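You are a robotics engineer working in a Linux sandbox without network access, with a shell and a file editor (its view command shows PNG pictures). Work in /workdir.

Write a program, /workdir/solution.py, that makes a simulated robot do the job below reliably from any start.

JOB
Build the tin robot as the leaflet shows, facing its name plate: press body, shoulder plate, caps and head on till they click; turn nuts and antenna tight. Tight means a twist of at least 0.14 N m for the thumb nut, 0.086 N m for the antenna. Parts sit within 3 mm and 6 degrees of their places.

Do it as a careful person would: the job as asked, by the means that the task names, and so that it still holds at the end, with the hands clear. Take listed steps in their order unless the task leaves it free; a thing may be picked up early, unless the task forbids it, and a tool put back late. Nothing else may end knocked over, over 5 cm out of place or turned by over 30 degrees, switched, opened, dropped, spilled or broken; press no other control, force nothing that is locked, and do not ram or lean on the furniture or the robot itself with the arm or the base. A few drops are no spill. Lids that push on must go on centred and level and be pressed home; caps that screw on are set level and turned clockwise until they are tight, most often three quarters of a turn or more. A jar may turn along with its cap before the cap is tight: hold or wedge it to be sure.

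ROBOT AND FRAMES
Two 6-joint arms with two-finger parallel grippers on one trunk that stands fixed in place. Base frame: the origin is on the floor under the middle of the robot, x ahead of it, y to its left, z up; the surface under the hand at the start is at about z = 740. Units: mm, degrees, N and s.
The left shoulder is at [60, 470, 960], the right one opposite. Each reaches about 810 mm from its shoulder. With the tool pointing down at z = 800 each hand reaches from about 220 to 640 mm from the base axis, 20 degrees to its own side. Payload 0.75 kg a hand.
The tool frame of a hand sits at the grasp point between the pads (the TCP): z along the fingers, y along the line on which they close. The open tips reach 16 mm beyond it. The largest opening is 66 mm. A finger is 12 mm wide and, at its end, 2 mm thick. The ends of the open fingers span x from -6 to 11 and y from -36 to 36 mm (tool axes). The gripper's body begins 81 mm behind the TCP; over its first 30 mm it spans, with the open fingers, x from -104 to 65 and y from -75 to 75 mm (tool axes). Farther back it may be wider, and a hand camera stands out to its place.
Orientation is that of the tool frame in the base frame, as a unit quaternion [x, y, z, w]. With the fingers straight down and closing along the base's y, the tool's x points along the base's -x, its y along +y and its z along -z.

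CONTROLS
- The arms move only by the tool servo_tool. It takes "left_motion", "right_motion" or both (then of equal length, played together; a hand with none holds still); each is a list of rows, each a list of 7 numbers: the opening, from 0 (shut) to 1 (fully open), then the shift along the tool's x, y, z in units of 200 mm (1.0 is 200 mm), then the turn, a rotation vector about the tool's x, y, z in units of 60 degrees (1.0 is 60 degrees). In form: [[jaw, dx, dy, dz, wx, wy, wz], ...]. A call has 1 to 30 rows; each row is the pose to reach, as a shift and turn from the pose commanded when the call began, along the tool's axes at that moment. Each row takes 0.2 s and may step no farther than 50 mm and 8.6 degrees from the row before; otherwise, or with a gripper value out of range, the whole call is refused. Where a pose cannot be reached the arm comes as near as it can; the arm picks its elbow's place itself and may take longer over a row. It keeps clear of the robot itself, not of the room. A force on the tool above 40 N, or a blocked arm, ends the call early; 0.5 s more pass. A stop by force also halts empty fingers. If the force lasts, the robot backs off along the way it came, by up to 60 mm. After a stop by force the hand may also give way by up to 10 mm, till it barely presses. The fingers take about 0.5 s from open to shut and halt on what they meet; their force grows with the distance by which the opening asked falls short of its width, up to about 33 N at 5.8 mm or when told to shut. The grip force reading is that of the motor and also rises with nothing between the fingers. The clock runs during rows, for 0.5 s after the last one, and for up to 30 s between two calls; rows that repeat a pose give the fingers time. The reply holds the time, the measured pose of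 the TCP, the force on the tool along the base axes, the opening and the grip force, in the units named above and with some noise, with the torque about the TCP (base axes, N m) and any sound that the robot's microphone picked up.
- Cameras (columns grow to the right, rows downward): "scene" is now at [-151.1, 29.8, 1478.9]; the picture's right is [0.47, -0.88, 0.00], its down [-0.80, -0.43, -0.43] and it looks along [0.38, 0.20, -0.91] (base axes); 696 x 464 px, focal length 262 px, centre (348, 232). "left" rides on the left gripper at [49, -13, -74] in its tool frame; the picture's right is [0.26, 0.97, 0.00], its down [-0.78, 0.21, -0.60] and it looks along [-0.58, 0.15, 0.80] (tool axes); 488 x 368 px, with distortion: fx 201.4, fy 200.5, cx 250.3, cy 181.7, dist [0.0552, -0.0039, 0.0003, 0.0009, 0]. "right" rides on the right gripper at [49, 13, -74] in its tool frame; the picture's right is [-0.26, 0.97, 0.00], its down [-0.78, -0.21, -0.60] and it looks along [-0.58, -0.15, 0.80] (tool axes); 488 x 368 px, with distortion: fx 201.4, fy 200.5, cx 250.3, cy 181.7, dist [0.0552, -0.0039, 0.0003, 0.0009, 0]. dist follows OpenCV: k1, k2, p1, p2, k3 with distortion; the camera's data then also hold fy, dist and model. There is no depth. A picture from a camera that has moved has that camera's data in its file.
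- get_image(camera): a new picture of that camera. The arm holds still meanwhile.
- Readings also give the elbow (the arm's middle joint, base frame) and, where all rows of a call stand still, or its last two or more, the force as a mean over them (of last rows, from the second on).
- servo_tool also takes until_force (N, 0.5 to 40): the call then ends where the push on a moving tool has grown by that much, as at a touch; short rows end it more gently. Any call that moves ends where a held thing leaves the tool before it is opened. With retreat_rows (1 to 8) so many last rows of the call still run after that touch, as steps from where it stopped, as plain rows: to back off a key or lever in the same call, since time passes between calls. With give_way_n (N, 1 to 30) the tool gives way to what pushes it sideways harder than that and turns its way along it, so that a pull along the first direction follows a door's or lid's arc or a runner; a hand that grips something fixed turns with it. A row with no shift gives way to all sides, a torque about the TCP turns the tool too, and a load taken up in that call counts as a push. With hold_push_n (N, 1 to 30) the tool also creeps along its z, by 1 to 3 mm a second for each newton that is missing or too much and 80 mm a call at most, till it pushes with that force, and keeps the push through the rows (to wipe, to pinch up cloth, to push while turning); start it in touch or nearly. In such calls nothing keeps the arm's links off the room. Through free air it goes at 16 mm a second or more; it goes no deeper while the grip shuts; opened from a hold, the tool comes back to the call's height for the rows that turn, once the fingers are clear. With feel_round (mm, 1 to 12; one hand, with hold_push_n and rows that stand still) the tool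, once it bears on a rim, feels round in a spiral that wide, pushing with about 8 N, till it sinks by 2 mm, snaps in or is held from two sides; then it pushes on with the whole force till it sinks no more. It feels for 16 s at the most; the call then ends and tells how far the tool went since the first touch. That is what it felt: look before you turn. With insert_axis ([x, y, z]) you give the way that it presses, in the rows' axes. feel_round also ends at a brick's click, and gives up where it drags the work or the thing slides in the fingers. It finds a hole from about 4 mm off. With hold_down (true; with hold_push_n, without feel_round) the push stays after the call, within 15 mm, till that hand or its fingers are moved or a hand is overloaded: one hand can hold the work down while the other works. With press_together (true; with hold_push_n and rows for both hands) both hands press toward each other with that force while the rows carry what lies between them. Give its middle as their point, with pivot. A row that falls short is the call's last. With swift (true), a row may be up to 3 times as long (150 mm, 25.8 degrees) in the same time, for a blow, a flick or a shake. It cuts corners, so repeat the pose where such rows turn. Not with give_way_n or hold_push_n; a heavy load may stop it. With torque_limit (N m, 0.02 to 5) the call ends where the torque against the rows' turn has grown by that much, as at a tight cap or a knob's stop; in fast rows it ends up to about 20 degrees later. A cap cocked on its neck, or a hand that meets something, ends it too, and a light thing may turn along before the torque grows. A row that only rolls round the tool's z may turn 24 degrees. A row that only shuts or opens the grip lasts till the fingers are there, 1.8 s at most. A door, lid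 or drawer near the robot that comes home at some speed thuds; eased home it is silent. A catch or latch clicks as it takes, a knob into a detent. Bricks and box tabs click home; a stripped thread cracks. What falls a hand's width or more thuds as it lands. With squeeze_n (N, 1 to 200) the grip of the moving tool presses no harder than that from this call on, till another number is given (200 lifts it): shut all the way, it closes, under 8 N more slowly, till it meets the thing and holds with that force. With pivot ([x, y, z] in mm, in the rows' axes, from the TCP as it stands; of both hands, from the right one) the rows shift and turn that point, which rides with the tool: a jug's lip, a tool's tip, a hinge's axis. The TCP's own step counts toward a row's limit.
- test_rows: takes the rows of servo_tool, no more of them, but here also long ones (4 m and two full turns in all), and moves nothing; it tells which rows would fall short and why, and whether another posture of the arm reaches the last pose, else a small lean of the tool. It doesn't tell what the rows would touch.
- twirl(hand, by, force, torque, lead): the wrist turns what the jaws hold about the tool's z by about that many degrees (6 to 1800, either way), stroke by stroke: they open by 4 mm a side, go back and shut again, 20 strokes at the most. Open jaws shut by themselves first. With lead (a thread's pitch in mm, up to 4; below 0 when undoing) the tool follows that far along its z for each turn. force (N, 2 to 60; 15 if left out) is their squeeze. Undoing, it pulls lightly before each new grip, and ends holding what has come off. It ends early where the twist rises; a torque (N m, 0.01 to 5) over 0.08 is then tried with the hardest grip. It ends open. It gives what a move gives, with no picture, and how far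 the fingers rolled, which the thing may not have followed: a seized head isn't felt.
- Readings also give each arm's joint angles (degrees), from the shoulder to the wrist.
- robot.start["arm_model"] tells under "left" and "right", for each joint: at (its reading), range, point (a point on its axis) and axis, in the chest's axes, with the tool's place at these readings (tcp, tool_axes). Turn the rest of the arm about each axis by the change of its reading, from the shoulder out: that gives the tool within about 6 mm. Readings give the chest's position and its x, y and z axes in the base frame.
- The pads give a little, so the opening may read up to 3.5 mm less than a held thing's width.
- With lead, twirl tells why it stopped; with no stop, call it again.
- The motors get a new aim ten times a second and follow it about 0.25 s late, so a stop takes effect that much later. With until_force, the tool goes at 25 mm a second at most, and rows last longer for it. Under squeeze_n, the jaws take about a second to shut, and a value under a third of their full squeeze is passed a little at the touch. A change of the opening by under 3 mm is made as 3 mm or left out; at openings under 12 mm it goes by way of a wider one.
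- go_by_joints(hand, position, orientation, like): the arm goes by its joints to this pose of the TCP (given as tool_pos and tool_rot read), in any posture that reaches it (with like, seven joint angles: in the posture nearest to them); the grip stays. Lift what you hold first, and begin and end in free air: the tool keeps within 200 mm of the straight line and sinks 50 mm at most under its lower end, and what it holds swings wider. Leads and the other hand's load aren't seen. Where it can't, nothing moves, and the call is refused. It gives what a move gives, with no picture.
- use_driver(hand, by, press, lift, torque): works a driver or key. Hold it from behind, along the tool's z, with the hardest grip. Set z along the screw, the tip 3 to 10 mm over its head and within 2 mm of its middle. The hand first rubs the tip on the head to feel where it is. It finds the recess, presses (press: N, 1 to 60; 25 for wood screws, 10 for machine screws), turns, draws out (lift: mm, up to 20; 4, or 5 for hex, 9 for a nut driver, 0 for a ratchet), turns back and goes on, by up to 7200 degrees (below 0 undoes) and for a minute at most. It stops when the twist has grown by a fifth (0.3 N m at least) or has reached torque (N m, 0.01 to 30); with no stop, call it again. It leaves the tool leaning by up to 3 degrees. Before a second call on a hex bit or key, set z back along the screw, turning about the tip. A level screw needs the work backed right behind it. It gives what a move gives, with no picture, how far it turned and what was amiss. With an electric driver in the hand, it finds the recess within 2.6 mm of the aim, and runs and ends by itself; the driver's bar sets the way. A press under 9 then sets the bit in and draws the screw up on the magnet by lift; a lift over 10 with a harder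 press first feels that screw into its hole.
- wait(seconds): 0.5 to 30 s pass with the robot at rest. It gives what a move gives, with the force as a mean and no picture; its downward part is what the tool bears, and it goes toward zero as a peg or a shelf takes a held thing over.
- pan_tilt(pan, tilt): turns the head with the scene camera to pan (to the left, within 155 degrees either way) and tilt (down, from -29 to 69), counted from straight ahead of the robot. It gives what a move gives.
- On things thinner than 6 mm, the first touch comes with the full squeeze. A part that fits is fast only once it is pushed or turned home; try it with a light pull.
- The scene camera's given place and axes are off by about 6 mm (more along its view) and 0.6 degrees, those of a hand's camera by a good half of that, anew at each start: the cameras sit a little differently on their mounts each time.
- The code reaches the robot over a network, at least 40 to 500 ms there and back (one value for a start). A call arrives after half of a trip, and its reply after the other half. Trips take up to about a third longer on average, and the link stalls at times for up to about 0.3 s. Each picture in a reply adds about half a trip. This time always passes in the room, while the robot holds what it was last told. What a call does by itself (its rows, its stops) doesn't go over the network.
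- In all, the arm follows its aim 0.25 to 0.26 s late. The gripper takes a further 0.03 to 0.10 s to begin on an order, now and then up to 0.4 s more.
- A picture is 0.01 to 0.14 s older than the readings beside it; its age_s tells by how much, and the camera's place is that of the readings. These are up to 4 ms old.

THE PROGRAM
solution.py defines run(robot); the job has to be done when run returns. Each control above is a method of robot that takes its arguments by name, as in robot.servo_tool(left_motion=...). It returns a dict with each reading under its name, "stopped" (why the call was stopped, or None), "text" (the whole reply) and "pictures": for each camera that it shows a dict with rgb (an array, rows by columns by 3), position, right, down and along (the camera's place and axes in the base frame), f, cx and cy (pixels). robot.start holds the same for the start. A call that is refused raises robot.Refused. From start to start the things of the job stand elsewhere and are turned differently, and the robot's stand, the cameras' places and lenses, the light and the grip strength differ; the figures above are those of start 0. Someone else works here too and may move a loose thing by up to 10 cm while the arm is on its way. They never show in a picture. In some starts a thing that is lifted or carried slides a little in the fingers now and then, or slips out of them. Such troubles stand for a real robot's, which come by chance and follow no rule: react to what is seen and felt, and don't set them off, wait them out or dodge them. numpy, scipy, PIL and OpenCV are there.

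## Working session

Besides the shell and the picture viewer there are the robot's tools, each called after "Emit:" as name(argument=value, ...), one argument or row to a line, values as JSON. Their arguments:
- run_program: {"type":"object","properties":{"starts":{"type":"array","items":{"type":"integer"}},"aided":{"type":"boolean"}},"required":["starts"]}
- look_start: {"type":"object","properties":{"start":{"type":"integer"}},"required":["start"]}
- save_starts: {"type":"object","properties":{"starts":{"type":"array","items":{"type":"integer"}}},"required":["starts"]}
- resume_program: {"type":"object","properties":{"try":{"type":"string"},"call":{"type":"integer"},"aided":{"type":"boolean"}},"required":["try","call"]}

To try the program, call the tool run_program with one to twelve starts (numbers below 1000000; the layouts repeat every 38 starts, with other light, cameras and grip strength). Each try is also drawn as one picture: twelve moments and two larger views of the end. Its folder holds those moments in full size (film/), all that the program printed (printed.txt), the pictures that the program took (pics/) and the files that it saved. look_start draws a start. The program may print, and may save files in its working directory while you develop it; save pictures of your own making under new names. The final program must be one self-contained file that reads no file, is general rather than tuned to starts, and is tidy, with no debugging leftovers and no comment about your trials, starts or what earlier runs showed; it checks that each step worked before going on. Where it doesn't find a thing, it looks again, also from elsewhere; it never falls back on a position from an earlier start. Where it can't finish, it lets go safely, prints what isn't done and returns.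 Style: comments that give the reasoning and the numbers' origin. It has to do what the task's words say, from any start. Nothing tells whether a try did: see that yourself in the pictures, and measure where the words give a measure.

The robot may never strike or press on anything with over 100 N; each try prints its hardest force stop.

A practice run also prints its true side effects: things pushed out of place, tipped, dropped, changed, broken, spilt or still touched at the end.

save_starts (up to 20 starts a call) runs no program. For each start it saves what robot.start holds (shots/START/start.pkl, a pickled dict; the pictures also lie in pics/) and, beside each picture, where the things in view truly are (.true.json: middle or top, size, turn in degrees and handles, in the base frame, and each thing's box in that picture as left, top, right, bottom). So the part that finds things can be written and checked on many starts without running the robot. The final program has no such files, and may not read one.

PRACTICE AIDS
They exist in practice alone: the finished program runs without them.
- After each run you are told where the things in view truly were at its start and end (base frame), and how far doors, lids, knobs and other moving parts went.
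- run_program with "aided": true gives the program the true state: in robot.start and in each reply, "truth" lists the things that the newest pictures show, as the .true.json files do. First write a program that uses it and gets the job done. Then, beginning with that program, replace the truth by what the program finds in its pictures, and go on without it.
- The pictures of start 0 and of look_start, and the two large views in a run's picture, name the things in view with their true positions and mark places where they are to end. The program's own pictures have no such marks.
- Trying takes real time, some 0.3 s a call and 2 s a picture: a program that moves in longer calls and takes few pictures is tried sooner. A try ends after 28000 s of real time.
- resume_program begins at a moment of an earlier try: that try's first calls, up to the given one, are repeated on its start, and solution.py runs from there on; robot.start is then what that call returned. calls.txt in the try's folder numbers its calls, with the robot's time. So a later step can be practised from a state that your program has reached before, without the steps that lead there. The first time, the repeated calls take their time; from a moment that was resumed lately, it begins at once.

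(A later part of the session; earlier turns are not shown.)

```bash
cd /workdir && cat src/h_handle.py
```

```text
# ---------------------------------------------------------------------------
# Picking parts up and setting them down, till the left hand holds one as it is to go on.
# ---------------------------------------------------------------------------

PAD = np.array([3.0, 0.0, 12.2])    # The middle of the pads in the tool's axes, 4 mm from the fingertips.
STEEPEST = 56                       # With more lean than this, the cameras come down to the table.


class Grip:
    """Two faces to take a part by. A grip that isn't `final` only serves to move or turn the part."""

    def __init__(self, centre, axis, width, final=True, room=22.0, pad=PAD):
        self.centre, self.axis, self.width, self.final, self.pad = np.array(centre, float), axis, width, final, pad
        self.room = room


ON_AXIS = PAD * [0, 1, 1]           # What is to be twirled has to sit on the wrist's axis.
GRIPS = {
    # A rod slips out of the narrow fingertips when the stand is slid, so it is taken 16 mm deeper, and aslant.
    'stand': [Grip((s * 22, 6, 41), X, 5.6, room=14, pad=PAD - 16 * Z) for s in BOTH],
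    'foot': [Grip((0, 0, 9), Y, 56.4), Grip((0, 0, 9), X, 31.4, False)],
    'leg': [Grip((0, 0, 36), X, 24)],
    'hip': [Grip((0, 0, 9.3), Y, 45.1, room=12)],
    'nut': [Grip((0, 0, 8.5), X, 19.4, pad=ON_AXIS)],
    # The body lies on its only side that is narrow enough for the fingers, so it is turned by a side wall.
    'body': [Grip((0, 0, 62), Y, 56)] + [Grip((s * 38, -13, 66), X, 4, False, 18) for s in BOTH],
    'motor': [Grip((0, 0, 30), X, 35.2), Grip((0, 0, 30), Y, 25.3), Grip((0, 0, 17), X, 35.2, False),
              Grip((0, 0, 17), Y, 25.3, False)],
    'key': [Grip((0, 0, 4), Y, 3.8)],
    'panel': [Grip((0, 0, 30), Y, 3.8)],
    'shoulder': [Grip((0, 0, 28), Y, 11.8), Grip((0, 0, 28), X, 11.8)],
    'arm': [Grip((0, 0, 8.5), X, 20.8), Grip((0, -30, 8), X, 14.3, False)],
    'cap': [Grip((0, 0, 6.5), X, 21)],
    'ring': [Grip((0, 0, 6), X, 29.8)],
    'head': [Grip((0, 0, 28), Y, 41.6), Grip((0, 0, 20.3), X, 53.8, False)],
    'crown': [Grip((0, 0, 6), X, 31.4)],
    'antenna': [Grip((0, 0, 8.5), X, 17.4, pad=ON_AXIS)],
}


class Grasp:
    """A grip with a direction for the hand; H is the tool's pose in the part's frame.

    The hand is spun about the part's z, skewed off the faces, and tilted about the line that it shuts on.
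    A slewed grasp is also turned off the faces about the direction `up`; it only serves to fetch a far part nearer."""

    def __init__(self, grip, spin, tilt, skew=0, slew=0, up=Z):
        self.grip, self.spin, self.tilt, self.skew, self.slew = grip, spin, tilt, skew, slew
        self.across = turn(Z, spin)[:3, :3] @ grip.axis
        axes = turn(up, slew)[:3, :3] @ np.c_[np.cross(self.across, -Z), self.across, -Z]
        self.H = pose(grip.centre, axes) @ turn(X, skew) @ turn(Y, tilt) @ shift(*-grip.pad)
        self.gape = min(grip.width / math.cos(slew * RAD) + grip.room + 0.3 * abs(slew), Arm.FULL)


@cache
def grasps(kind):
    spins = range(0, 360, ROUND if REPEAT.get(kind) == ROUND or kind == 'stand' else 180)
    # What stands in the rack can't be turned, but has some play in its slot; a skew gives 20 mm more reach.
    skews = (0, -6, 6) if kind in RACKED else (0,)
    tilts = [*range(-170, 181, 10), -45, 45]
    return [Grasp(grip, spin, tilt, skew) for grip in GRIPS[kind] for spin in spins for tilt in tilts for skew in skews]


class Handler(Finder):
    BACK = 45.0     # The hand looks from this far before a grasp, and leaves by as much.

    def tool_for(self, P, grasp):
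        """The tool's pose for a grasp, lifted where a fingertip would come within 1.3 mm of the table."""
        T = P @ grasp.H
        lowest = apply(T, [(x, y * grasp.grip.width / 2, 16.2) for x in (-1.3, 8.6) for y in BOTH])[:, 2].min()
        return raised(T, np.clip(TABLE_Z + 1.3 - lowest, 0, 3))

    def room(self, arm, part, P, grasp, obstacles):
        """The readings for a grasp of the part at P, and the least gap on the way in; None if it can't be done."""
        T = self.tool_for(P, grasp)
        q = arm.posture(T)
        if q is None:
            return None
        way = [q] + [arm.posture(U, q, 2.0) for U in (T @ shift(0, 0, -20), T @ shift(0, 0, -self.BACK), raised(T, 30))]
        if any(p is None for p in way):
            return None
        gape = grasp.gape
        balls = np.concatenate([arm.balls(p, gape) for p in way[:3]])
        if balls[:, 2].min() < TABLE_Z + 1.5 or part.shape.gaps(apply(inv(P), balls[:, :3]), balls[:, 3]).min() < 0:
            return None
        # The fingertips may come close to the table; for this test they are lifted off it.
        balls[:, 2] = np.maximum(balls[:, 2], np.where(balls[:, 3] < 5, TABLE_Z + 12, 0))
        gap = self.gaps(arm, balls, obstacles, ()).min()
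        return (q, gap) if gap > 2.5 else None

    def holds(self, arm, part, P, obstacles, options):
        """Yields those of the grasps that the arm can take the part by, with their costs; upright and near ones first."""
        if not options:
            return
        tools = P @ np.array([g.H for g in options])
        wrists = tools[:, :3, 3] - tools[:, :3, 2] * arm.linkage.hand - arm.linkage.shoulder
        lean, span = np.degrees(np.arccos(np.clip(-tools[:, 2, 2], -1, 1))), np.linalg.norm(wrists, axis=1)
        # The camera is best on the shoulder's side of the hand, where the wrist's roll is in its middle.
        roll = np.abs(wrap(np.degrees(np.arctan2(-tools[:, 1, 0], -tools[:, 0, 0]) - np.arctan2(wrists[:, 1], wrists[:, 0]))))
        costs = lean + 0.1 * roll + 0.3 * np.maximum(span - 560, 0) + 0.2 * np.maximum(300 - span, 0)
        costs += [6 * abs(grasp.skew) + abs(grasp.slew) for grasp in options]
        for k in np.argsort(costs):
            if lean[k] < STEEPEST and span[k] < 605 and abs(tools[k, 2, 1]) < 0.2:
                found = self.room(arm, part, P, options[k], obstacles)
                if found:
                    yield costs[k] + 3 * max(10 - found[1], 0), options[k]

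    def best_holds(self, arm, part, obstacles, options, count=8):
        return sorted(islice(self.holds(arm, part, part.T, obstacles, options), count), key=lambda hold: hold[0])

    def spots(self, part, arm, obstacles):
        """Free places on the table for the part: near it, and well within the left arm's reach."""
        grid = np.stack(np.meshgrid(np.arange(200, 720, 15.0), np.arange(-600, 850, 15.0)), -1).reshape(-1, 2)
        radius = np.linalg.norm(np.sort(part.shape.high - part.shape.low)[1:]) / 2
        grid = grid[(grid @ self.table[:, :2].T + self.table[:, 2]).max(1) < -min(radius, 35) - 20]
        P, gaps = np.c_[grid, np.full(len(grid), TABLE_Z + 10)], np.full(len(grid), 30.0)
        for T, shape in obstacles:
            gaps = np.minimum(gaps, shape.gaps(apply(inv(T), P), np.full(len(P), radius)))
        reach, own = (np.linalg.norm(grid - a.linkage.shoulder[:2], axis=1) for a in (self.left, arm))
        costs = (0.15 * np.linalg.norm(grid - part.centre[:2], axis=1) - 2 * gaps + np.maximum(reach - 520, 0)
                 + 0.5 * np.maximum(320 - reach, 0) + 0.3 * np.maximum(own - 560, 0))
        chosen = []
        for k in np.argsort(costs):
            if gaps[k] > 10 and own[k] < 720 and all(np.linalg.norm(grid[k] - spot) > 35 for spot in chosen):
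                chosen.append(grid[k])
                if len(chosen) == 30:
                    break
        return chosen

    def places(self, arm, part, grasp, up, spot, obstacles):
        """Yields the poses in which the arm can set the part down from this grasp, with `up` upward."""
        if grasp.H[:3, 2] @ up > -math.cos(STEEPEST * RAD):
            return
        options = []
        for yaw in range(0, 360, 20):
            P = shift(*spot) @ turn(Z, yaw) @ resting(part.shape, up)
            T = P @ grasp.H
            if np.linalg.norm(T[:3, 3] - T[:3, 2] * arm.linkage.hand - arm.linkage.shoulder) < 605:
                q = arm.posture(T)
                if q is not None:
                    options.append((abs(q[3]) + 0.3 * abs(q[5]) + 2 * max(45 - q[2], 0) + max(30 - q[4], 0), yaw, P))
        for _, _, P in sorted(options)[:10]:
            found = self.room(arm, part, P, grasp, obstacles)
            if found and found[1] > 6:
                yield P

    def next_move(self, part, finals, keep_out=()):
        """The arm and the grasp for the part's next move, and where to set it down (None: it stays in the hand).

        `finals` are the grasps that the part can go on with. With `keep_out`, it only has to leave those shapes."""
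        obstacles = self.obstacles([part, part.host])
        if not keep_out:
            for _, grasp in self.best_holds(self.left, part, obstacles, finals):
                return self.left, grasp, None
        up, later, every = part.T[2, :3], self.obstacles([part]) + list(keep_out), grasps(part.kind)
        righting = [grasp for grasp in every if grasp.H[2, 2] < -math.cos(52 * RAD)]

        def upright(grasp):
            # Where the hand would have to lean by over 45 degrees, the part is set down aslant and rocks upright.
            way = -grasp.H[:3, 2]
            return turn(np.cross(Z, way), angle_between(way, Z) - 40)[:3, 2] if way[2] < 0.7 else Z

        def can(arms, P, options):
            return any(next(self.holds(arm, part, P, later, options), None) for arm in arms)

        def nearer(P):
            reach, was = (np.linalg.norm((T[:3, 3] - self.left.linkage.shoulder)[:2]) for T in (P, part.T))
            return up[2] < 0.9 or bool(keep_out) or reach < was - 40 or can([self.left], P, every[::7]) and not can([self.left], part.T, every)

        # In the order of how much a move gains: which grasps serve, which way is up then, and what must hold there.
        aims = [(righting, upright, lambda P: can([self.left], P, finals)), (righting, upright, nearer)]
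        if up[2] < -0.5:
            aims.append((every, lambda grasp: unit(-grasp.H[:3, 2] * [1, 1, 0]), lambda P: True))
        if up[2] < 0.9:
            aims.append((every, lambda grasp: up, lambda P: can(self.arms, P, righting)))
        slewed = (Grasp(g.grip, g.spin, g.tilt, 0, slew, up) for g in every for slew in (0, -15, 15, -30, 30, -45, 45)
                  if abs(g.across @ up) < 0.1 and g.H[:3, 2] @ up < -0.5 and part.host is None)
        aims.append((slewed, lambda grasp: up, lambda P: can(self.arms, P, righting)))
        for options, upward, serves in aims:
            options = list(options)
            picks = [(cost, arm, grasp) for arm in self.arms for cost, grasp in self.best_holds(arm, part, obstacles, options)]
            # A hand that leans reaches farther, so such grasps are tried too, after the best.
            picks += [(cost + 100, arm, grasp) for arm in self.arms for cost, grasp in
                      self.best_holds(arm, part, obstacles, [g for g in options if abs(g.tilt) >= 30], 4)]
            spots = {arm: self.spots(part, arm, later) for arm in {pick[1] for pick in picks}}
            for first, last in ((0, 4), (4, 30)):
                for _, arm, grasp in sorted(picks, key=lambda pick: pick[0]):
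                    for spot in spots[arm][first:last]:
                        tries = 1 if REPEAT.get(part.kind) == ROUND and upward(grasp) is Z else 5
                        for P in islice(self.places(arm, part, grasp, upward(grasp), spot, later), tries):
                            if serves(settled(part.shape, P)):
                                return arm, grasp, P
        raise Trouble('no hand can get at the %s' % part.kind)

    def sight(self, arm, part, search):
        """Measures a loose part from where the hand is."""
        self.belief.loosen(part.guess, [1, 1, 0, 0, 0, 1.5] if part.host is None else np.full(6, 0.3))
        together = [part] + [part.host] * (part.host is not None)
        if self.look([arm], together, reaches=(8, 4, 2), search=search)[part] < FOUND + 0.1:
            self.seek(arm, part)

    def close_on(self, arm, part, grasp):
        """Grips the part. Returns False, with the hand still empty, if the part isn't where it was."""
        planned, grip = part.T, grasp.grip
        self.park(arm.other)
        self.travel(arm, arm.posture(self.tool_for(planned, grasp) @ shift(0, 0, -self.BACK), None, 0.5), Arm.FULL)
        for search in (24, 0, 0):
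            before = part.T
            self.sight(arm, part, search)
            T = self.tool_for(part.T, grasp)
            if (np.linalg.norm(part.centre - apply(planned, part.shape.centre)) > 25
                    or not self.room(arm, part, part.T, grasp, self.obstacles([part, part.host]))):
                return False
            change = to_step(inv(before) @ part.T)
            if np.linalg.norm(change[:3]) < 3 and np.linalg.norm(change[3:]) < 6:
                break
            arm.glide(T @ shift(0, 0, -35))
        arm.land(T @ shift(0, 0, -30), T, 5, grasp.gape)
        miss = to_step(inv(T) @ arm.T)
        note('  grasp miss', miss, arm.force, arm.bias)
        if miss[2] < -4:
            arm.glide(T @ shift(0, 0, -self.BACK))
            raise Trouble('the fingers met something on the way to the %s' % part.kind)
        arm.grip(0)
        # The pads give, so the opening reads up to 3.5 mm under the width.
        if not max(grip.width - 5, 0.3) < arm.opening < (grasp.gape - 3 if grasp.slew else grip.width + 1.5):
            width = arm.opening
            arm.grip(grasp.gape)
            arm.glide(arm.T @ shift(0, 0, -self.BACK))
            raise Trouble('the fingers shut to %.1f mm on the %s' % (width, part.kind))
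        return True

    def pick(self, arm, part, grasp):
        if not self.close_on(arm, part, grasp):
            return False
        # The shutting fingers centre the part and square it up.
        held, grip = inv(arm.T) @ part.T, grasp.grip
        middle, across = apply(held, grip.centre), held[:3, :3] @ grasp.across
        squared = turn(np.cross(across, Y), angle_between(across, Y) * (0.6 if grasp.slew else 1))
        held = shift(middle[0], 0, middle[2]) @ squared @ shift(*-middle) @ held
        self.put(part, arm, held, [1.2, 0.3, 0.8, 1.5, 2, 1], grip.pad)
        arm.grasp = grasp
        arm.glide(raised(arm.T, 30), step=10)
        self.gauge([arm], part)
        return True

    def gauge(self, viewers, part, beside=()):
        """Measures how the part sits in the hand, where it may have slid or swung about the pads."""
        arm = part.host
        if arm.opening < max(arm.grasp.grip.width - 6, 0.3):
            raise Trouble('the %s has left the fingers' % part.kind)
        if arm.grasp.slew:
            return
        for viewer in viewers:
            viewer.shoot()
        self.belief.loosen(part.guess, [0.6, 0.1, 0.6, 0.5, 1, 0.3])
        start, results = self.belief.save(), []
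        slides = [(0, 0, 0)] + [(x, z, a) for a in (0, -12, 12) for x, z in ((0, 4), (4, 2), (-4, 2), (0, 8), (0, -4))]
        for x, z, angle in slides:
            self.belief.restore(start)
            if results:
                self.belief.loosen(part.guess, [2, 0.5, 2, 2, 6, 2])
                part.guess.move([x, 0, z, 0, angle, 0])
            results.append((self.fit(viewers, [part, *beside], (8, 4, 2))[part], self.belief.save()))
            if results[-1][0] > 0.62:
                break
            if len(results) == 1 and part in self.hidden:
                return
        found, best = max(results, key=lambda result: result[0] + 0.08 * (result is results[0]))
        self.belief.restore(best)
        note('  in hand', to_step(arm.grasp.H @ inv(arm.T) @ part.T), arm.opening)
        if found < FOUND:
            raise Trouble('the %s is not seen in the fingers' % part.kind)

    def let_go(self, arm, gape, back):
        arm.grip(gape)
        arm.glide(arm.T @ shift(0, 0, -back), step=12)

    def lowered(self, arm, P):
        """The part's pose P, turned about the upright so that the hand keeps the heading that was planned for it."""
        M = P @ arm.grasp.H @ inv(arm.T) @ arm.held.T @ inv(P)
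        middle = shift(*apply(P, arm.held.shape.centre))
        return middle @ turn(Z, heading([M[0, 0] + M[1, 1], M[1, 0] - M[0, 1]])) @ inv(middle) @ P

    def set_down(self, arm, P):
        part = arm.held
        start = arm.posture(raised(self.lowered(arm, P) @ inv(part.T) @ arm.T, 25), None, 0.5)
        if start is None:
            raise Trouble('the %s can not be set down as it is held' % part.kind)
        self.travel(arm, start)
        self.gauge([arm], part)
        P = self.lowered(arm, P)
        T = P @ inv(part.T) @ arm.T
        # It is aimed 1 mm into the table, so that the part surely stands before the fingers open.
        arm.land(raised(T, 15), raised(T, -1), 3, free=False)
        note('  set down miss', to_step(inv(T) @ arm.T), arm.force)
        P = shift(*((part.centre - apply(P, part.shape.centre)) * [1, 1, 0])) @ P
        self.lay(part, settled(part.shape, P), 2, 3 + abs(arm.grasp.slew) / 2)
        self.let_go(arm, arm.grasp.gape, self.BACK)

    def fetch(self, part, finals, keep_out=()):
        """Moves the part till the left hand holds it by a final grasp, or till it has left the shapes `keep_out`."""
        for _ in range(8):
            arm, grasp, place = self.next_move(part, finals, keep_out)
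            note('move', part.kind, arm.side, grasp.grip.centre, grasp.spin, grasp.tilt, part.centre, place is not None and place[:3, 3])
            if self.pick(arm, part, grasp):
                if place is None:
                    return
                self.set_down(arm, place)
                if keep_out:
                    return
        raise Trouble('the %s could not be brought to hand' % part.kind)
```

```bash
cd /workdir && cat src/i_build.py
```

```text
# ---------------------------------------------------------------------------
# Building: the left hand puts each part on while the right hand's camera watches from the side.
# ---------------------------------------------------------------------------

class Step:
    """One part's place in its host's frame. It goes in along `way`; `gates` are the distances
    from its place at which a hole has to meet a pin."""

    def __init__(self, kind, host, seat, gates, finish=None, stop=0.0, torque=0.0, way=-Z):
        self.kind, self.host, self.seat, self.gates = kind, host, shift(*seat), gates
        self.finish, self.stop, self.way, self.torque = finish, stop, way, torque
        self.part = None


# The leaflet's order. The places follow from the parts' sizes: each rests on the one before.
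STEPS = (
    [('foot', 'stand', (s * 22, -5.6, 15.5), (84.5, 73, 8.5)) for s in BOTH]
    + [('leg', 'stand', (s * 22, 6, 31.5), (68.5, 57)) for s in BOTH]
    + [('hip', 'stand', (0, 6, 77.5), (22.5, 11))]
    + [('nut', 'stand', (s * 22, 6, 88.5), (11.5,), 'screw', 6.2, 0.14) for s in BOTH]
    + [('body', 'hip', (0, 0, 5), (6.5,), 'press', 1),
       ('motor', 'body', (0, 3.8, 29), (43, 16.4)),
       ('key', 'body', (58, 3.8, 47.3), (36.7, 14.7), None, 0, 0, -X),
       ('panel', 'body', (0, -21.6, 30), (42, 35), None, 19),
       ('shoulder', 'body', (0, 0, 65.8), (6.2,), 'press')]
    + [('arm', 'shoulder', (s * 52, 0, 11.8), (23.6, 15.8)) for s in BOTH]
    + [('cap', 'shoulder', (s * 52, 0, 27.6), (7.8,), 'press') for s in BOTH]
    + [('ring', 'shoulder', (0, 0, 11.8), (21, 9.3)),
       ('head', 'shoulder', (0, 0, 22.8), (10,), 'press'),
       ('crown', 'head', (0, 0, 37.6), (17.6,)),
       ('antenna', 'head', (0, 0, 47.8), (7.4,), 'screw', 4, 0.086)])


class Builder(Handler):
    HOVER = 7.0

    def built(self, kind):
        return next(part for part in self.kit if part.kind == kind and part.built)

    def loose(self):
        return [part for part in self.parts if part.host is None and not part.built and part.kind != 'rack']

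    def corridor(self, start, end):
        """The room that the stand sweeps, turning as it may, with 10 mm to spare; and the hand's room at its end."""
        sweep = Shape(rod(186, 0, 100, BLACK))
        return [(shift(*point, TABLE_Z), sweep) for point in np.linspace(start, end, 2 + int(np.linalg.norm(end - start) / 40))]

    def within(self, part, shapes):
        balls = moved(part.T, part.shape.balls)
        return any(shape.gaps(apply(inv(T), balls[:, :3]), balls[:, 3]).min() < 0 for T, shape in shapes)

    def choose_site(self):
        """Where to build. Twirling needs an upright hand, which reaches 560 mm at the antenna's height."""
        here = self.built('stand').T[:2, 3]
        grid = np.stack(np.meshgrid(np.arange(280, 600, 10.0), np.arange(-50, 350, 10.0)), -1).reshape(-1, 2)
        grid = np.r_[[here], grid]
        left, right = (np.linalg.norm(grid - arm.linkage.shoulder[:2], axis=1) for arm in self.arms)
        length = np.linalg.norm(grid - here, axis=1)
        costs = (0.02 * np.maximum(left - 460, 0) + 0.02 * np.maximum(right - 780, 0) + 0.003 * length + (length > 0)
                 + 100 * ((left > 515) | (left < 340) | (right > 860)))
        # The right hand passes its parts over at the table's front edge, midway between the arms: that has to stay free.
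        front = -self.table[np.argmin(self.table[:, 0]), 2] / self.table[:, 0].min()
        costs += 0.06 * np.maximum(220 - np.linalg.norm(grid - [max(front + 60, 300), 0], axis=1), 0)
        costs += 100 * ((grid @ self.table[:, :2].T + self.table[:, 2]).max(1) > -90) * (length > 0)
        way = here + np.linspace(0, 1, 12)[:, None, None] * (grid - here)
        for part in self.parts:
            if part.host is None and not part.built:
                gaps = cdist(way.reshape(-1, 2), apply(part.T, part.shape.balls[:, :3])[:, :2]).min(1).reshape(12, -1)
                costs += (20 if part.kind == 'rack' else 1) * (gaps.min(0) < 100) * (length > 0)
                costs += (2 if part.kind == 'rack' else 0.3) * ramp(gaps[-1], 170, 100)
        for T, shape in self.fixtures:
            P = apply(inv(T), np.c_[grid, np.full(len(grid), TABLE_Z + 10)])
            costs += 0.2 * (30 - shape.gaps(P, np.full(len(P), 150.0)))
        return grid[np.argmin(costs)]

    def drag_stand(self, site):
        """The stand outweighs the hand's payload, so it is slid by the foot of its leading rod."""
        arm, stand = self.left, self.built('stand')
        way = np.r_[site - stand.T[:2, 3], 0]
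        ahead = max(GRIPS['stand'], key=lambda grip: stand.T[:3, :3] @ grip.centre @ way)

        others = self.obstacles([stand])
        holds = list(islice(self.holds(arm, stand, stand.T, others, [
            g for g in grasps('stand') if g.grip is ahead and abs(g.tilt) >= 20]), 40))
        for share in (1, 0.7, 0.4):
            for _, grasp in sorted(holds, key=lambda hold: hold[0] - 0.8 * min(abs(hold[1].tilt), 30)):
                if all(self.room(arm, stand, shift(*(way * share * t)) @ stand.T, grasp, others) for t in (1, 0.5)):
                    note('drag', share, grasp.spin, grasp.tilt)
                    if self.close_on(arm, stand, grasp):
                        start = arm.T
                        arm.glide(shift(*(way * share)) @ start, step=10)
                        self.lay(stand, shift(*((arm.T - start)[:3, 3] * [1, 1, 0])) @ stand.T, 8, 15)
                        arm.grip(grasp.gape)
                        arm.glide(arm.T @ shift(0, 0, -self.BACK), raised(arm.T @ shift(0, 0, -self.BACK), 45))
                        self.sight(arm, stand, 24)
                    return
        raise Trouble('the left hand can not get at the stand')

    def survey_stand(self):
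        """Views of the stand from several sides place it, and teach both arms their true poses near it."""
        stand = self.built('stand')
        for arm in self.arms:
            facing = heading(stand.centre - arm.linkage.shoulder)
            views = [(0, 10, 260), (-70, 0, 210), (70, 0, 210), (0, 0, 170)] if arm is self.left else [(0, 35, 260), (-45, 45, 230), (45, 45, 230)]
            for yaw, pitch, distance in views:
                q = arm.posture(self.aimed(arm, stand.centre, downward(stand.centre, facing + yaw, pitch), distance))
                if q is not None and self.gaps(arm, arm.balls(q), self.obstacles(), ()).min() > 15:
                    self.travel(arm, q, Arm.FULL)
                    self.sight(arm, stand, 24)
            self.park(arm)

    def prepare_site(self):
        stand = self.built('stand')
        for _ in range(4):
            site = self.choose_site()
            note('site', site, stand.T[:2, 3])
            if np.linalg.norm(site - stand.T[:2, 3]) < 25:
                break
            corridor = self.corridor(stand.T[:2, 3], site)
            for part in self.loose():
                if self.within(part, corridor):
                    self.fetch(part, [g for g in grasps(part.kind) if g.grip.final and not g.tilt], corridor)
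            self.drag_stand(site)
        self.survey_stand()

    def goal(self, step, distance=0.0, spin=0.0):
        """The pose that the step's part is to have, this far before its place."""
        return self.built(step.host).T @ shift(*(-step.way * distance)) @ step.seat @ turn(Z, spin)

    def stroke(self, step, H, grip, spin):
        """How good it is to put the part on with the tool at H in its frame; None if it can't be done."""
        arm, way = self.left, []
        for distance in (step.gates[0] + 20, step.gates[0], (step.gates[0] + step.stop) / 2, step.stop):
            way.append(arm.posture(self.goal(step, distance, spin) @ H, way[-1] if way else None, 3.0))
            if way[-1] is None:
                return None
        balls = np.concatenate([arm.balls(q, grip.width + 6) for q in way])
        gap = self.gaps(arm, balls, self.obstacles([step.part]), ()).min()
        if gap < -1:
            return None
        # The other camera sees most when it looks between the fingers; a twirl needs the wrist's roll both ways.
        side = (self.goal(step, 0, spin) @ H)[:3, 0] @ unit((self.goal(step)[:3, 3] - self.right.linkage.shoulder) * [1, 1, 0])
        return 2 * min(gap, 8) + 8 * abs(side) - abs(way[0][5]) / (6 if step.finish == 'screw' else 20), way[0]

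    def best_spin(self, step, H, grip):
        options = [(self.stroke(step, H, grip, spin), spin) for spin in range(0, 360, REPEAT.get(step.kind, 360))]
        return max(((found[0], spin) for found, spin in options if found), default=(0, None))[1]

    def final_grasps(self, step):
        @cache
        def serves(grip, spin, tilt):
            return self.best_spin(step, Grasp(grip, spin, tilt).H, grip) is not None

        steepest = 30 if step.kind in RACKED else 0
        return [g for g in grasps(step.kind) if g.grip.final and abs(g.tilt) <= steepest
                and serves(g.grip, g.spin % REPEAT.get(step.kind, 360), g.tilt)]

    def tool_at(self, step, distance, offset=np.zeros(6)):
        """The tool's pose that holds the part this far before its place, off by a small step in the host's axes."""
        goal = self.goal(step, distance)
        return goal @ from_step(offset) @ turn(Z, step.spin) @ inv(step.part.T) @ self.left.T

    def whereabouts(self, step):
        """How far the part is before its place, and its step from the line that it should go along."""
        error = to_step(inv(self.goal(step)) @ step.part.T @ turn(Z, -step.spin))
        distance = -error[:3] @ step.way
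        error[:3] += distance * step.way
        return distance, error

    def push(self, step):
        return -self.left.force @ self.goal(step)[:3, :3] @ step.way

    def neighbours(self, step):
        """What is measured along with the step's part: its host first."""
        host = self.built(step.host)
        return [host] + [part for part in self.parts if part.built and part is not host and part is not step.part
                         and np.linalg.norm(part.centre - self.goal(step)[:3, 3]) < part.shape.radius + 45]

    def line_up(self, step, viewers, distance):
        """Holds the part still, this far before its place, and measures it and the host with both cameras."""
        arm = self.left
        for _ in range(3):
            self.gauge(viewers, step.part, self.neighbours(step))
            now, error = self.whereabouts(step)
            note('  lined up', now, error, np.sqrt(np.diag(self.belief.doubt([Back(link) for link in self.built(step.host).chain[::-1]] + step.part.chain))))
            if np.linalg.norm(error[:3]) < 2.5 and np.linalg.norm(error[3:]) < 2 and abs(now - distance) < 4:
                return
            arm.land(self.tool_at(step, distance + 8), self.tool_at(step, distance), 2)

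    def peck(self, step, gate):
        """Tries the gate straight on. A part that is blocked stays at the gate and presses with some 9 N."""
        self.left.land(self.tool_at(step, gate + 5, self.lead), self.tool_at(step, gate - 4.2, self.lead), 1.6, free=False)
        if 0.5 < gate - self.whereabouts(step)[0] < 2.3:
            # It is on a chamfer or in a tight hole, and gets twice the push.
            self.left.glide(self.tool_at(step, gate - 8, self.lead), step=2)
        distance, error = self.whereabouts(step)
        note('  peck depth %.1f push %.1f' % (gate - distance, self.push(step)), error, self.lead[:3])
        if distance > gate - 2.3:
            self.lead[:3] = np.clip(self.lead[:3] - 0.5 * error[:3], -0.8, 0.8)
        return distance < gate - 2.3

    def scrub(self, step, gate):
        """Slides the blocked part round in widening circles, with a slight twist to and fro, till it sinks."""
        arm = self.left
        across = np.array([axis for axis in np.eye(3) if not axis @ step.way])
        blocked = self.whereabouts(step)[0]
        for radius in np.arange(0.5, 3.1, 0.5):
            angles = np.linspace(0, 2 * math.pi, 9 + int(5 * radius)) + 4 * radius
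            path = [arm.posture(self.tool_at(step, blocked - 3.8, np.r_[
                radius * np.array([math.cos(a), math.sin(a)]) @ across, step.way * 0.6 * radius * math.sin(3 * a)]), None, 0.5)
                for a in angles]
            if any(q is None for q in path):
                break
            leans = np.clip(np.gradient(path, axis=0) / 0.02, -1, 1)
            arm.play([arm.command(q, lean) for q, lean in zip(path, leans)])
            arm.lean = leans[-1]
            distance, error = self.whereabouts(step)
            note('  scrub', radius, 'depth %.1f push %.1f' % (blocked - distance, self.push(step)), error, arm.force)
            if distance < blocked - 1.5:
                self.lead[:3] = error[:3]
                return True
        return False

    def enter(self, step, gate, viewers):
        """Gets the hole onto its pin."""
        for _ in range(3):
            if self.peck(step, gate) or self.peck(step, gate) or self.scrub(step, gate):
                return
            self.lead = np.zeros(6)
            self.left.glide(self.tool_at(step, gate + 4), step=4)
            self.gauge(viewers, step.part, self.neighbours(step))
        raise Trouble('the %s does not go in' % step.kind)

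    def slide(self, step, distance):
        arm = self.left
        arm.glide(self.tool_at(step, distance, self.lead), step=4)
        note('  slid', distance, *self.whereabouts(step), self.push(step))

    def present(self, part):
        """The hand that holds a flat part sees it edge on, so the other camera is shown its face."""
        arm, spot = self.left, self.built('stand').T[:3, 3] + 215 * Z
        facing = heading(spot - self.right.linkage.shoulder)
        postures = [arm.posture(downward(spot, facing + yaw)) for yaw in (-75, -105, 75, 105)]
        self.travel(arm, min((q for q in postures if q is not None), key=lambda q: abs(q[5])))
        if self.watch(self.right, part.centre, [part]):
            self.belief.loosen(part.guess, [1, 0, 2, 0, 3, 0])
            self.gauge(self.arms, part)

    def approach(self, step):
        """Brings the held part before its first gate, and the right camera beside it."""
        arm, part = self.left, step.part
        if part.kind in RACKED:
            self.present(part)
        H = inv(part.T) @ arm.T
        step.spin = self.best_spin(step, H, arm.grasp.grip)
        if step.spin is None:
            raise Trouble('the %s can not go on as it is held' % part.kind)
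        gate = step.gates[0]
        self.travel(arm, self.stroke(step, H, arm.grasp.grip, step.spin)[1])
        self.gauge([arm], part, self.neighbours(step))
        arm.land(self.tool_at(step, gate + 16), self.tool_at(step, gate + self.HOVER), 2)
        postures = [arm.posture(self.tool_at(step, d), None, 0.5) for d in (gate / 2, step.stop, gate + 25)]
        point = apply(self.goal(step, 0.7 * gate), part.shape.centre * [1, 1, 0])
        watched = self.watch(self.right, point, [part, self.built(step.host)], [q for q in postures if q is not None])
        return [arm] + [self.right] * watched

    def feed(self, step, viewers):
        for gate in step.gates:
            if self.whereabouts(step)[0] > gate + 8:
                self.slide(step, gate + 4)
            self.enter(step, gate, viewers)
        self.slide(step, step.stop - 1.5)

    def tuck_in(self, step):
        """The panel's slot leaves it 0.5 mm each way, and a corner that catches would swing it in the fingers.

        So one corner goes in first, leaning on the front wall and then on the slot's end, which guide the rest."""
        arm, (wall, slot) = self.left, step.gates
        side = min(BOTH, key=lambda s: self.tool_at(step, wall, np.r_[0, 0, 0, 0, s * 12, 0])[2, 2]
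                   + 9 * (arm.posture(self.tool_at(step, wall, np.r_[0, 0, 0, 0, s * 14, 0])) is None))
        corner = shift(side * step.part.shape.high[0])

        def at(distance, x, y, tilt):
            return self.tool_at(step, distance, to_step(shift(side * x, y) @ corner @ turn(Y, side * tilt) @ inv(corner)))

        arm.land(at(wall + 8, -4, 1.5, 12), at(slot + 3.5, -4, 1.5, 12), 2, free=False)
        note('  tuck', *self.whereabouts(step), arm.force)
        arm.glide(at(slot + 3.5, -4, -1.8, 12), at(slot - 5, -4, -1.5, 12), step=1.5)
        note('  tuck', *self.whereabouts(step), arm.force)
        arm.glide(at(slot - 5, 1.5, -1.2, 9), at(slot - 5, 2.2, -1, 0), at(slot - 10, 1, -0.5, 0), at(step.stop, 0, 0, 0), step=1.5)
        note('  tuck', *self.whereabouts(step), arm.force)

    def put_on(self, step):
        """Brings the part onto its pins, and checks with both cameras that it has not just slid in the fingers."""
        arm, part = self.left, step.part
        viewers = self.approach(step)
        arm.clicks = 0
        for _ in range(3):
            self.line_up(step, viewers, step.gates[0] + self.HOVER)
            self.lead = np.zeros(6)
            if part.kind == 'panel':
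                self.tuck_in(step)
            else:
                self.feed(step, viewers)
            self.belief.loosen(part.guess, [0.5, 0, 1.5, 0, 3, 0])
            self.gauge(viewers, part, self.neighbours(step))
            distance, error = self.whereabouts(step)
            note('  in place', distance, error)
            enough = step.gates[-1] - 3 if step.finish == 'press' else step.stop + 2.5
            if distance < enough and np.linalg.norm(error[:3]) < 3 and np.linalg.norm(error[3:]) < 6:
                return viewers
            self.draw_out(step)
        raise Trouble('the %s stops %.0f mm short of its place' % (part.kind, distance))

    def draw_out(self, step):
        way = self.goal(step)[:3, :3] @ step.way
        length = step.gates[0] + self.HOVER + 5 - self.whereabouts(step)[0]
        self.left.glide(shift(*(-way * length)) @ self.left.T, step=6)

    def leave(self, step, viewers):
        arm, part = self.left, step.part
        self.put(part, self.built(step.host), step.seat, [0.7, 0.7, 1.5, 0.7, 0.7, 1.5])
        part.built, step.spin = True, 0
        self.let_go(arm, arm.grasp.grip.width + 10, max(step.gates[0] - 20, 0) + 35)
        self.belief.loosen(self.built('stand').guess, [0.5, 0.5, 0, 0, 0, 0.4])
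        found = self.look(viewers, [part] + self.neighbours(step))
        note('placed', part.kind, found[part], *self.whereabouts(step))
        self.park(self.right)

    def screw(self, step):
        """Runs the part down its thread in strokes of the wrist, then tightens it by the torque that is read."""
        arm, part, stand = self.left, step.part, self.built('stand')
        gape, sense = arm.grasp.grip.width + 14, arm.linkage.sign
        self.put(part, self.built(step.host), shift(0, 0, step.stop) @ step.seat, [0.3, 0.3, 1, 0.3, 0.3, 1])
        part.built, step.spin = True, 0
        arm.grip(gape)
        self.park(self.right)
        for _ in range(16):
            if not arm.sure:
                arm.regain_aim()
            arm.roll(-165 - sense * arm.aim[5], 23.5)
            # A stroke may rock the stand along by some millimetres, so it is measured anew.
            self.belief.loosen(stand.guess, [2, 2, 0, 0, 0, 1.5])
            self.belief.loosen(part.guess, [0, 0, 1, 0, 0, 0])
            self.look([arm], self.neighbours(step) + [part], reaches=(8, 4, 2), search=16)
            # With the fingertips 6 mm over the seat, the pads hold the part all the way down its thread.
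            axis = self.goal(step)
            ahead = unit(np.cross(arm.T[:3, 1], -axis[:3, 2]))
            T = pose(apply(axis, [0, 0, 6 + 16.2]), np.c_[ahead, np.cross(ahead, axis[:3, 2]), -axis[:3, 2]])
            arm.land(raised(T, 6), T, 2, free=False)
            arm.lean = np.zeros(6)
            # This squeeze slips at about 1.6 times the torque that is asked for, which spares the thread.
            arm.play([arm.command(arm.posture(T, None, 0.5), arm.lean)] * 3, 0, squeeze_n=round(2700 * step.torque / arm.grasp.grip.width))
            stopped = arm.roll(300, 16, torque_limit=0.08)
            note('  stroke', self.whereabouts(step)[0], arm.T[:3, 3] - T[:3, 3], arm.opening, arm.q[5], arm.twist, stopped)
            if stopped and self.tighten(step):
                self.let_go(arm, gape, 40)
                return
            arm.grip(gape)
        raise Trouble('the %s does not get tight' % step.kind)

    def tighten(self, step):
        """The wrist's own friction reads as up to 0.08 N m, and the reading scatters by 0.03 N m."""
        arm, twists = self.left, []
        arm.grip(0, squeeze_n=200)
        while len(twists) < 9 and abs(arm.aim[5]) < 170:
            arm.roll(3, 1.5)
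            twists.append(arm.twist)
            note('  twist', arm.twist, arm.q[5], arm.aim[5])
            if len(twists) > 1 and np.mean(twists[-2:]) > step.torque + 0.12:
                return True
        return False

    def press(self, step):
        """Push fits take up to 25 N; the push stays under the 40 N at which the robot stops by itself."""
        arm = self.left
        way = self.goal(step)[:3, :3] @ step.way
        rest = arm.command(arm.posture(self.tool_at(step, 0, self.lead), None, 0.5), arm.lean)
        for force in range(14, 60, 7):
            if not arm.clicks and self.push(step) < 31:
                arm.play([rest + arm.bend(way * force)] * 2)
                note('  press', force, *self.whereabouts(step), arm.force)
        arm.play([rest])
        if not arm.clicks:
            raise Trouble('the %s does not click' % step.kind)
```

```bash
cd /workdir && cat xp.py dev.py t.py ed.py o.sh show.py; cat solution.py
```

```text
# helpers for experiments
import dev
from dev import *
import pickle as _p
class G: n=0; t0=time.time(); quiet=False
def note(*a):
    if not G.quiet: open('out.txt','a').write('%d '%G.n+' '.join('%.2f'%x if isinstance(x,float) else str(x) for x in a)+'\n')
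def note_joints(arm):
    if G.quiet: return
    import re
    T,ax,pt=arm.linkage.frames(arm.q); M=np.array(eval(re.search(arm.side+r'_ft_torque: (\[.*?\])',arm.text).group(1)))
    tau=np.cross(ax,T[:3,3]-pt)@arm.force/1000+ax@M
    open('joints.txt','a').write(' '.join('%.3f'%x for x in np.r_[G.n,arm.side=='left',arm.sure,arm.q,arm.aim,arm.lean,tau])+'\n')
def note_fit(sc,viewers,views,parts,found,seen,jump):
    if G.quiet: return
    note('    fit',''.join(v.side[0] for v in viewers),' '.join('%s %.2f/%d'%(p.kind,found[p],seen[p]) for p in parts),'jump %.1f'%jump)
    for v,S in zip(viewers,views): cv2.imwrite('ov_%04d%s.jpg'%(G.n,v.side[0]),overlay(S,2,False))
def note_drafts(view,blob,best):
    note('    blob',len(blob),view.ground(blob.mean(0),12)[0][:2].round(),' | '.join('%s %s %d g%d q%.2f l%d'%(d.part.kind,'xyz'[np.abs(d.rest[2,:3]).argmax()]+'+-'[int(d.rest[2,:3].sum()<0)],heading((d.P@inv(d.rest))[:3,0]),d.gain,d.quality,d.lead) for d in sorted(best,key=lambda d:-d.lead)[:3]))
def note_view(sc,arm,point):
    if not G.quiet: save(sc,'view',point)
for _k in ('note','note_joints','note_fit','note_drafts','note_view'): setattr(dev,_k,globals()[_k])
class Rec:
    "wraps the robot: counts calls and logs"
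    def __init__(s,robot,n0=0): s.r=robot; s.start=robot.start; s.Refused=robot.Refused; G.n=n0; s.truth=robot.start.get('truth'); s.log=open('log.txt','a'); s.last=robot.start
    def __getattr__(s,k):
        f=getattr(s.r,k)
        def call(**kw):
            t0=time.time()
            try: r=f(**kw)
            except s.Refused as e:
                note('REFUSED',k,e); raise
            G.n+=1; s.last=r
            if r.get('truth'): s.truth=r['truth']
            t=r['text']; s.log.write('#%d %s %s real %.1f\n%s\n'%(G.n,k,{a:(b if 'motion' not in a else len(b)) for a,b in kw.items()},time.time()-t0,t if k!='get_image' else '')); s.log.flush()
            extra=[l for l in t.split('\n') if l and k!='get_image' and not l.startswith(('time_s','left_','right_','chest','head pan','left joints allow','right joints allow'))]
            if extra: note('  >>',k,' | '.join(extra)[:400])
            return r
        return call
class _P(_p.Pickler):
    def persistent_id(s,o):
        if isinstance(o,Rec): return 'robot'
        if o is Finder.UNKNOWN: return 'unknown'
        if isinstance(o,Shape):
            for k,v in SHAPES.items():
                if o is v: return 'shape:'+k
        if isinstance(o,Grip):
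            for k,v in GRIPS.items():
                if o in v: return 'grip:%s:%d'%(k,v.index(o))
class _U(_p.Unpickler):
    def persistent_load(s,i): return s.robot if i=='robot' else Finder.UNKNOWN if i=='unknown' else SHAPES[i[6:]] if i[0]=='s' else GRIPS[i.split(':')[1]][int(i.split(':')[2])]
def save(obj,tag='',point=None):
    obj.point=point
    for a in obj.arms: a.picture.maps={}
    _P(open('ck_%d.pkl'%G.n,'wb')).dump((G.n,obj)); note('CHECKPOINT',tag,'real %.0f'%(time.time()-G.t0))
def load(path,robot=None):
    u=_U(open('/workdir/runs/'+path,'rb')); u.robot=robot; G.n,obj=u.load()
    new=[Step(*s) for s in STEPS]
    for a,b in zip(getattr(obj,'steps',[]),new):
        a.__dict__.update({k:v for k,v in b.__dict__.items() if k not in('part','spin')})
    for a in obj.arms: a.__dict__.setdefault('clicks',0); a.picture.maps={}
    return obj
def stub(sc,things,extra=()):
    for n,T in [truth_pose(t) for t in things if t['name'] in NAME]+list(extra):
        if n not in('key','panel'): sc.lay(Part(n),T)
def hull(pts): return ConvexHull(np.array(pts,float)).equations
class Aided(Builder):
    def seek(s,arm,part):
        c=[truth_pose(t)[1] for t in s.robot.truth if NAME.get(t['name'])==part.kind]
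        note('SEEK',part.kind,len(c))
        if c and part.host is None: s.lay(part,min(c,key=lambda T:np.linalg.norm(T[:3,3]-part.T[:3,3])))
        s.fit([arm],[part],(12,8,4,2),30)
def setup4(robot):
    sc=Aided(robot); R=lambda k,up,x,y,yaw:(k,shift(x,y)@turn(Z,yaw)@resting(SHAPES[k],np.array(up,float)))
    things=json.load(open('/workdir/shots/4/pics/000_scene.true.json'))['things']
    stub(sc,things,[R('shoulder',Z,328.4,-37.9,65),R('head',Y,364+3,-385-7,-30),R('cap',Z,534,-101,0),R('cap',Z,640,-215,0),R('antenna',Y,594,-110,66),R('rack',Z,635.3,361.8,-84)])
    rack=sc.parts[-1]
    for n,T in [truth_pose(t) for t in things]:
        if n in('key','panel'): sc.put(Part(n),rack,inv(rack.T)@T,[1,.5,.5,2,1,1])
    sc.parts[0].built=True
    sc.fixtures=[(shift(712,156,740),LEAFLET)]; sc.table=hull([(270,-620),(270,790),(980,790),(980,-620)])
    sc.steps=[Step(*s) for s in STEPS]
    return sc
def nearest(sc,step):
    step.part=min((p for p in sc.parts if p.kind==step.kind and not p.built),key=lambda p:np.linalg.norm(p.centre-sc.left.linkage.shoulder))
def do(sc,k):
    step=sc.steps[k]; nearest(sc,step); sc.fetch(step.part,sc.final_grasps(step)); save(sc,'held %d %s'%(k,step.kind))
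    v=sc.put_on(step); save(sc,'in %d'%k)
    if step.finish=='screw': sc.screw(step)
    else:
        if step.finish=='press': sc.press(step)
        sc.leave(step,v)
    save(sc,'done %d %s'%(k,step.kind))
def why(sc,arm,part,g,P=None,obs=None):
    P=part.T if P is None else P; T=sc.tool_for(P,g); q=arm.posture(T)
    if q is None: return 'ik'
    way=[q]+[arm.posture(U,q,2.0) for U in (T@shift(0,0,-20),T@shift(0,0,-sc.BACK),raised(T,30))]
    if any(p is None for p in way): return 'ik2'
    b=np.concatenate([arm.balls(p,g.gape) for p in way[:3]])
    o=['low %.1f self %.1f'%(b[:,2].min()-740,part.shape.gaps(apply(inv(P),b[:,:3]),b[:,3]).min())]
    for p in sc.parts:
        d=p.shape.gaps(apply(inv(p.T),b[:,:3]),b[:,3]).min()
        if d<6 and p is not part: o.append('%s %.1f'%(p.kind,d))
    o.append('fix %.1f'%min(s.gaps(apply(inv(U),b[:,:3]),b[:,3]).min() for U,s in sc.fixtures)); o.append('tab %.1f'%(b[:,2]-b[:,3]-740)[b[:,3]>=5].min())
    return ' '.join(o)
def why_seat(sc,step,g):
    arm=sc.left; out=[]
    for spin in range(0,360,max(REPEAT.get(step.kind,360),90)):
        way=[arm.posture(sc.goal(step,d,spin)@g.H,None,3.) for d in (step.gates[0]+20,step.gates[0],step.gates[0]/2,0)]
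        if any(q is None for q in way): out.append('ik'); continue
        b=np.concatenate([arm.balls(q,g.grip.width+6) for q in way])
        out.append(str([(p.kind,round(float(d),1)) for p in sc.parts if p is not step.part for d in [p.shape.gaps(apply(inv(p.T),b[:,:3]),b[:,3]).min()] if d<4]))
    return out
def dry(sc,verbose=True):
    fin=lambda g:g.grip.final and not g.tilt; moves=0; fails=[]; t0=time.time()
    site=sc.choose_site(); st=sc.built('stand'); cor=sc.corridor(st.T[:2,3],site)
    if np.linalg.norm(site-st.T[:2,3])>=25:
        for p in sc.loose():
            if sc.within(p,cor):
                try: a,g,P=sc.next_move(p,[g for g in grasps(p.kind) if fin(g)],cor); sc.lay(p,P); moves+=1
                except Trouble as e: fails.append('clear '+p.kind)
        sc.lay(st,shift(*(site-st.T[:2,3]))@st.T)
    clear=moves
    for step in sc.steps:
        nearest(sc,step); t=time.time(); f=sc.final_grasps(step); p=step.part
        try:
            for n in range(5):
                a,g,P=sc.next_move(p,f)
                if verbose: print(step.kind,a.side,g.grip.centre,g.spin,g.tilt,p.centre,P is not None and P[:3,3],'%.1f'%(time.time()-t))
                if P is None: break
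                sc.lay(p,P); moves+=1
            else: fails.append('loop '+p.kind)
        except Trouble as e:
            fails.append(p.kind)
            if verbose:
                print(e,p.centre,time.time()-t)
                for g in grasps(p.kind):
                    if (g.tilt==0 or p.T[2,2]<.5 and abs(g.tilt) in (40,50)) and g.spin%180==0 and verbose>1: print('    ',g.grip.centre,g.spin,g.tilt,[why(sc,a,p,g) for a in sc.arms],why_seat(sc,step,g) if g.tilt==0 else '')
        sc.put(p,sc.built(step.host),step.seat,np.ones(6)); p.built=True
    return site,clear,moves,fails,round(time.time()-t0)
def tr(robot,name,sc=None):
    robot.get_image(camera='right'); 
    note('TRUTH',[(t['centre'],t['yaw'],t['tilt'],t['foot_top_z']) for t in robot.truth if name in t['name']])
import glob as _g, pickle, sys, os, time, json
for _f in sorted(_g.glob('/workdir/src/*.py')): exec(compile(open(_f).read(),_f,'exec'))
from mont import mont
np.set_printoptions(linewidth=200,suppress=True,precision=2)
def overlay(sightings,scale=3,crop=True,pad=12,size=None,flip=True):
    pic=sightings[0].picture
    im=cv2.resize(np.clip(pic.rgb[:,:,::-1],0,255).astype(np.uint8),None,fx=scale,fy=scale,interpolation=cv2.INTER_CUBIC)
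    act=lay_out(sightings,2.0); pts=[]
    for s in act:
        s.find_edges(3); s.pull(.9)
        for uv,sh in zip(s.uv,s.shares):
            p=(uv+.5)*scale-.5; pts.append(p)
            cv2.circle(im,(int(p[0]*16),int(p[1]*16)),12,(0,255,0) if sh>.4 else (255,0,255),-1,cv2.LINE_AA,4)
    if crop and pts:
        pts=np.array(pts); lo=pts.min(0); hi=pts.max(0); c=(lo+hi)/2; h=int(max(hi-lo)/2+pad*scale)
        im=cv2.getRectSubPix(im,(2*h,2*h),(round(c[0])-.5,round(c[1])-.5))
    if size: im=cv2.resize(im,(size,int(size*im.shape[0]/im.shape[1])),interpolation=cv2.INTER_AREA if im.shape[1]>size else cv2.INTER_CUBIC)
    return cv2.rotate(im,cv2.ROTATE_180) if flip else im
NAME={'robot stand':'stand','robot foot':'foot','robot leg':'leg','hip plate':'hip','spring motor':'motor','chest panel':'panel','winding key':'key','robot arm':'arm','neck ring':'ring','crown disc':'crown','thumb nut':'nut','robot body':'body','shoulder plate':'shoulder','robot head':'head','shoulder cap':'cap','antenna':'antenna'}
def truth_pose(t):
    n=NAME[t['name']]; T=shift(*t['centre'])@turn(Z,t['yaw'])@turn(X,t['tilt'])@shift(*-SHAPES[n].centre)
    if n not in('panel','key') and t['foot_top_z'][0]<742:
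        T[2,3]+=740-(apply(T,SHAPES[n].vertices)[:,2].min() if t['tilt']>45 else T[2,3])
    return n,T
from xp import *
G.quiet=True; ims=[]
for s in [0,1,2,3,5,6,7,8,9,10,11,12]:
    st,data=pickle.load(open('runs/045_start%d/survey.pkl'%s,'rb'))
    class Fake: start=st; Refused=KeyError
    sc=Builder(Fake); t=time.time(); pic=Picture(data[0][2]['pictures']['scene']); v=View(pic,pic.read); sc.map_table(v)
    leads=sc.leads(v,False); T=sc.fixtures[1][0]
    err=[min(np.linalg.norm(l[:2]-t['centre'][:2]) for l in leads) for t in data[0][3]]
    print(s,len(leads),T[:2,3],round(heading(T[:3,0])),np.round(err),'%.1f'%(time.time()-t))
    im=pic.rgb[:,:,::-1].astype(np.uint8).copy(); m=v.paint(sc.fixtures,margin=1.)>=0; im[grown(m,1)&~m]=(255,0,255)
    for l in leads: cv2.circle(im,tuple(int(x) for x in v.pixels(l)),7,(0,0,255))
    ims.append(im[70:350,30:670])
cv2.imwrite('v/a.png',np.vstack([np.hstack(ims[i:i+3]) for i in range(0,12,3)]))
def sub(f,a,b,n=1):
    p=f if '/' in f else '/workdir/src/'+f
    s=open(p).read(); assert a in s,(f,a); open(p,'w').write(s.replace(a,b,n))
def cut(f,a,b,new):
    "replace from the start of a up to the start of b (or the end of file)"
    p=f if '/' in f else '/workdir/src/'+f
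    s=open(p).read(); i=s.index(a); j=s.index(b,i+1) if b else len(s); open(p,'w').write(s[:i]+new+s[j:])
#!/bin/bash
# print the log of the last (or given) run, compactly
d=${1:-$(ls -d /workdir/runs/*/ | tail -1)}
sed 's/ [a-z]* 0.00\/0//g; s/  */ /g' $d/out.txt | awk '{k=$1" "$2; if ($2=="fit" && k==p) {n++} else {if(n) print "   (+" n " fits)"; n=0; print}; p=k}' | cut -c1-${2:-170}
import sys,cv2,numpy as np
# usage: show.py out cols scale files... (crop with file:x0,y0,x1,y1)
out,cols,h=sys.argv[1],int(sys.argv[2]),int(sys.argv[3]); ims=[]
for f in sys.argv[4:]:
    f,*c=f.split(':'); im=cv2.imread(f)
    if 'pics/' in f and 'scene' not in f: im=cv2.rotate(im,cv2.ROTATE_180)
    if c: x0,y0,x1,y1=map(int,c[0].split(',')); im=im[y0:y1,x0:x1]
    im=cv2.resize(im,(int(im.shape[1]*h/im.shape[0]),h),interpolation=cv2.INTER_CUBIC if h>im.shape[0] else cv2.INTER_AREA); cv2.putText(im,f.split('/')[-1],(4,14),0,.45,(0,255,255),1); ims.append(im)
w=max(i.shape[1] for i in ims); ims=[np.pad(i,((0,0),(0,w-i.shape[1]),(0,0))) for i in ims]
while len(ims)%cols: ims.append(ims[0]*0)
cv2.imwrite(out,np.vstack([np.hstack(ims[i:i+cols]) for i in range(0,len(ims),cols)]))
import sys; sys.path.insert(0,'/workdir')
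from xp import *
def run(robot):
    robot=Rec(robot); sc=load('046_start4/ck_846.pkl',robot); L,R=sc.arms
    for cam in ('left','right','scene'):
        robot.get_image(camera=cam); note(cam,[(t['name'],t['centre'],t['yaw'],t['tilt']) for t in robot.truth if t['name'] in('robot head','antenna','shoulder plate','crown disc')])
    head=sc.built('head'); sc.belief.loosen(head.guess,[1,1,1,2,2,4]); sc.look([L],[head,sc.built('body'),sc.built('shoulder')]); note(to_step(inv(sc.built('shoulder').T)@head.T))
```

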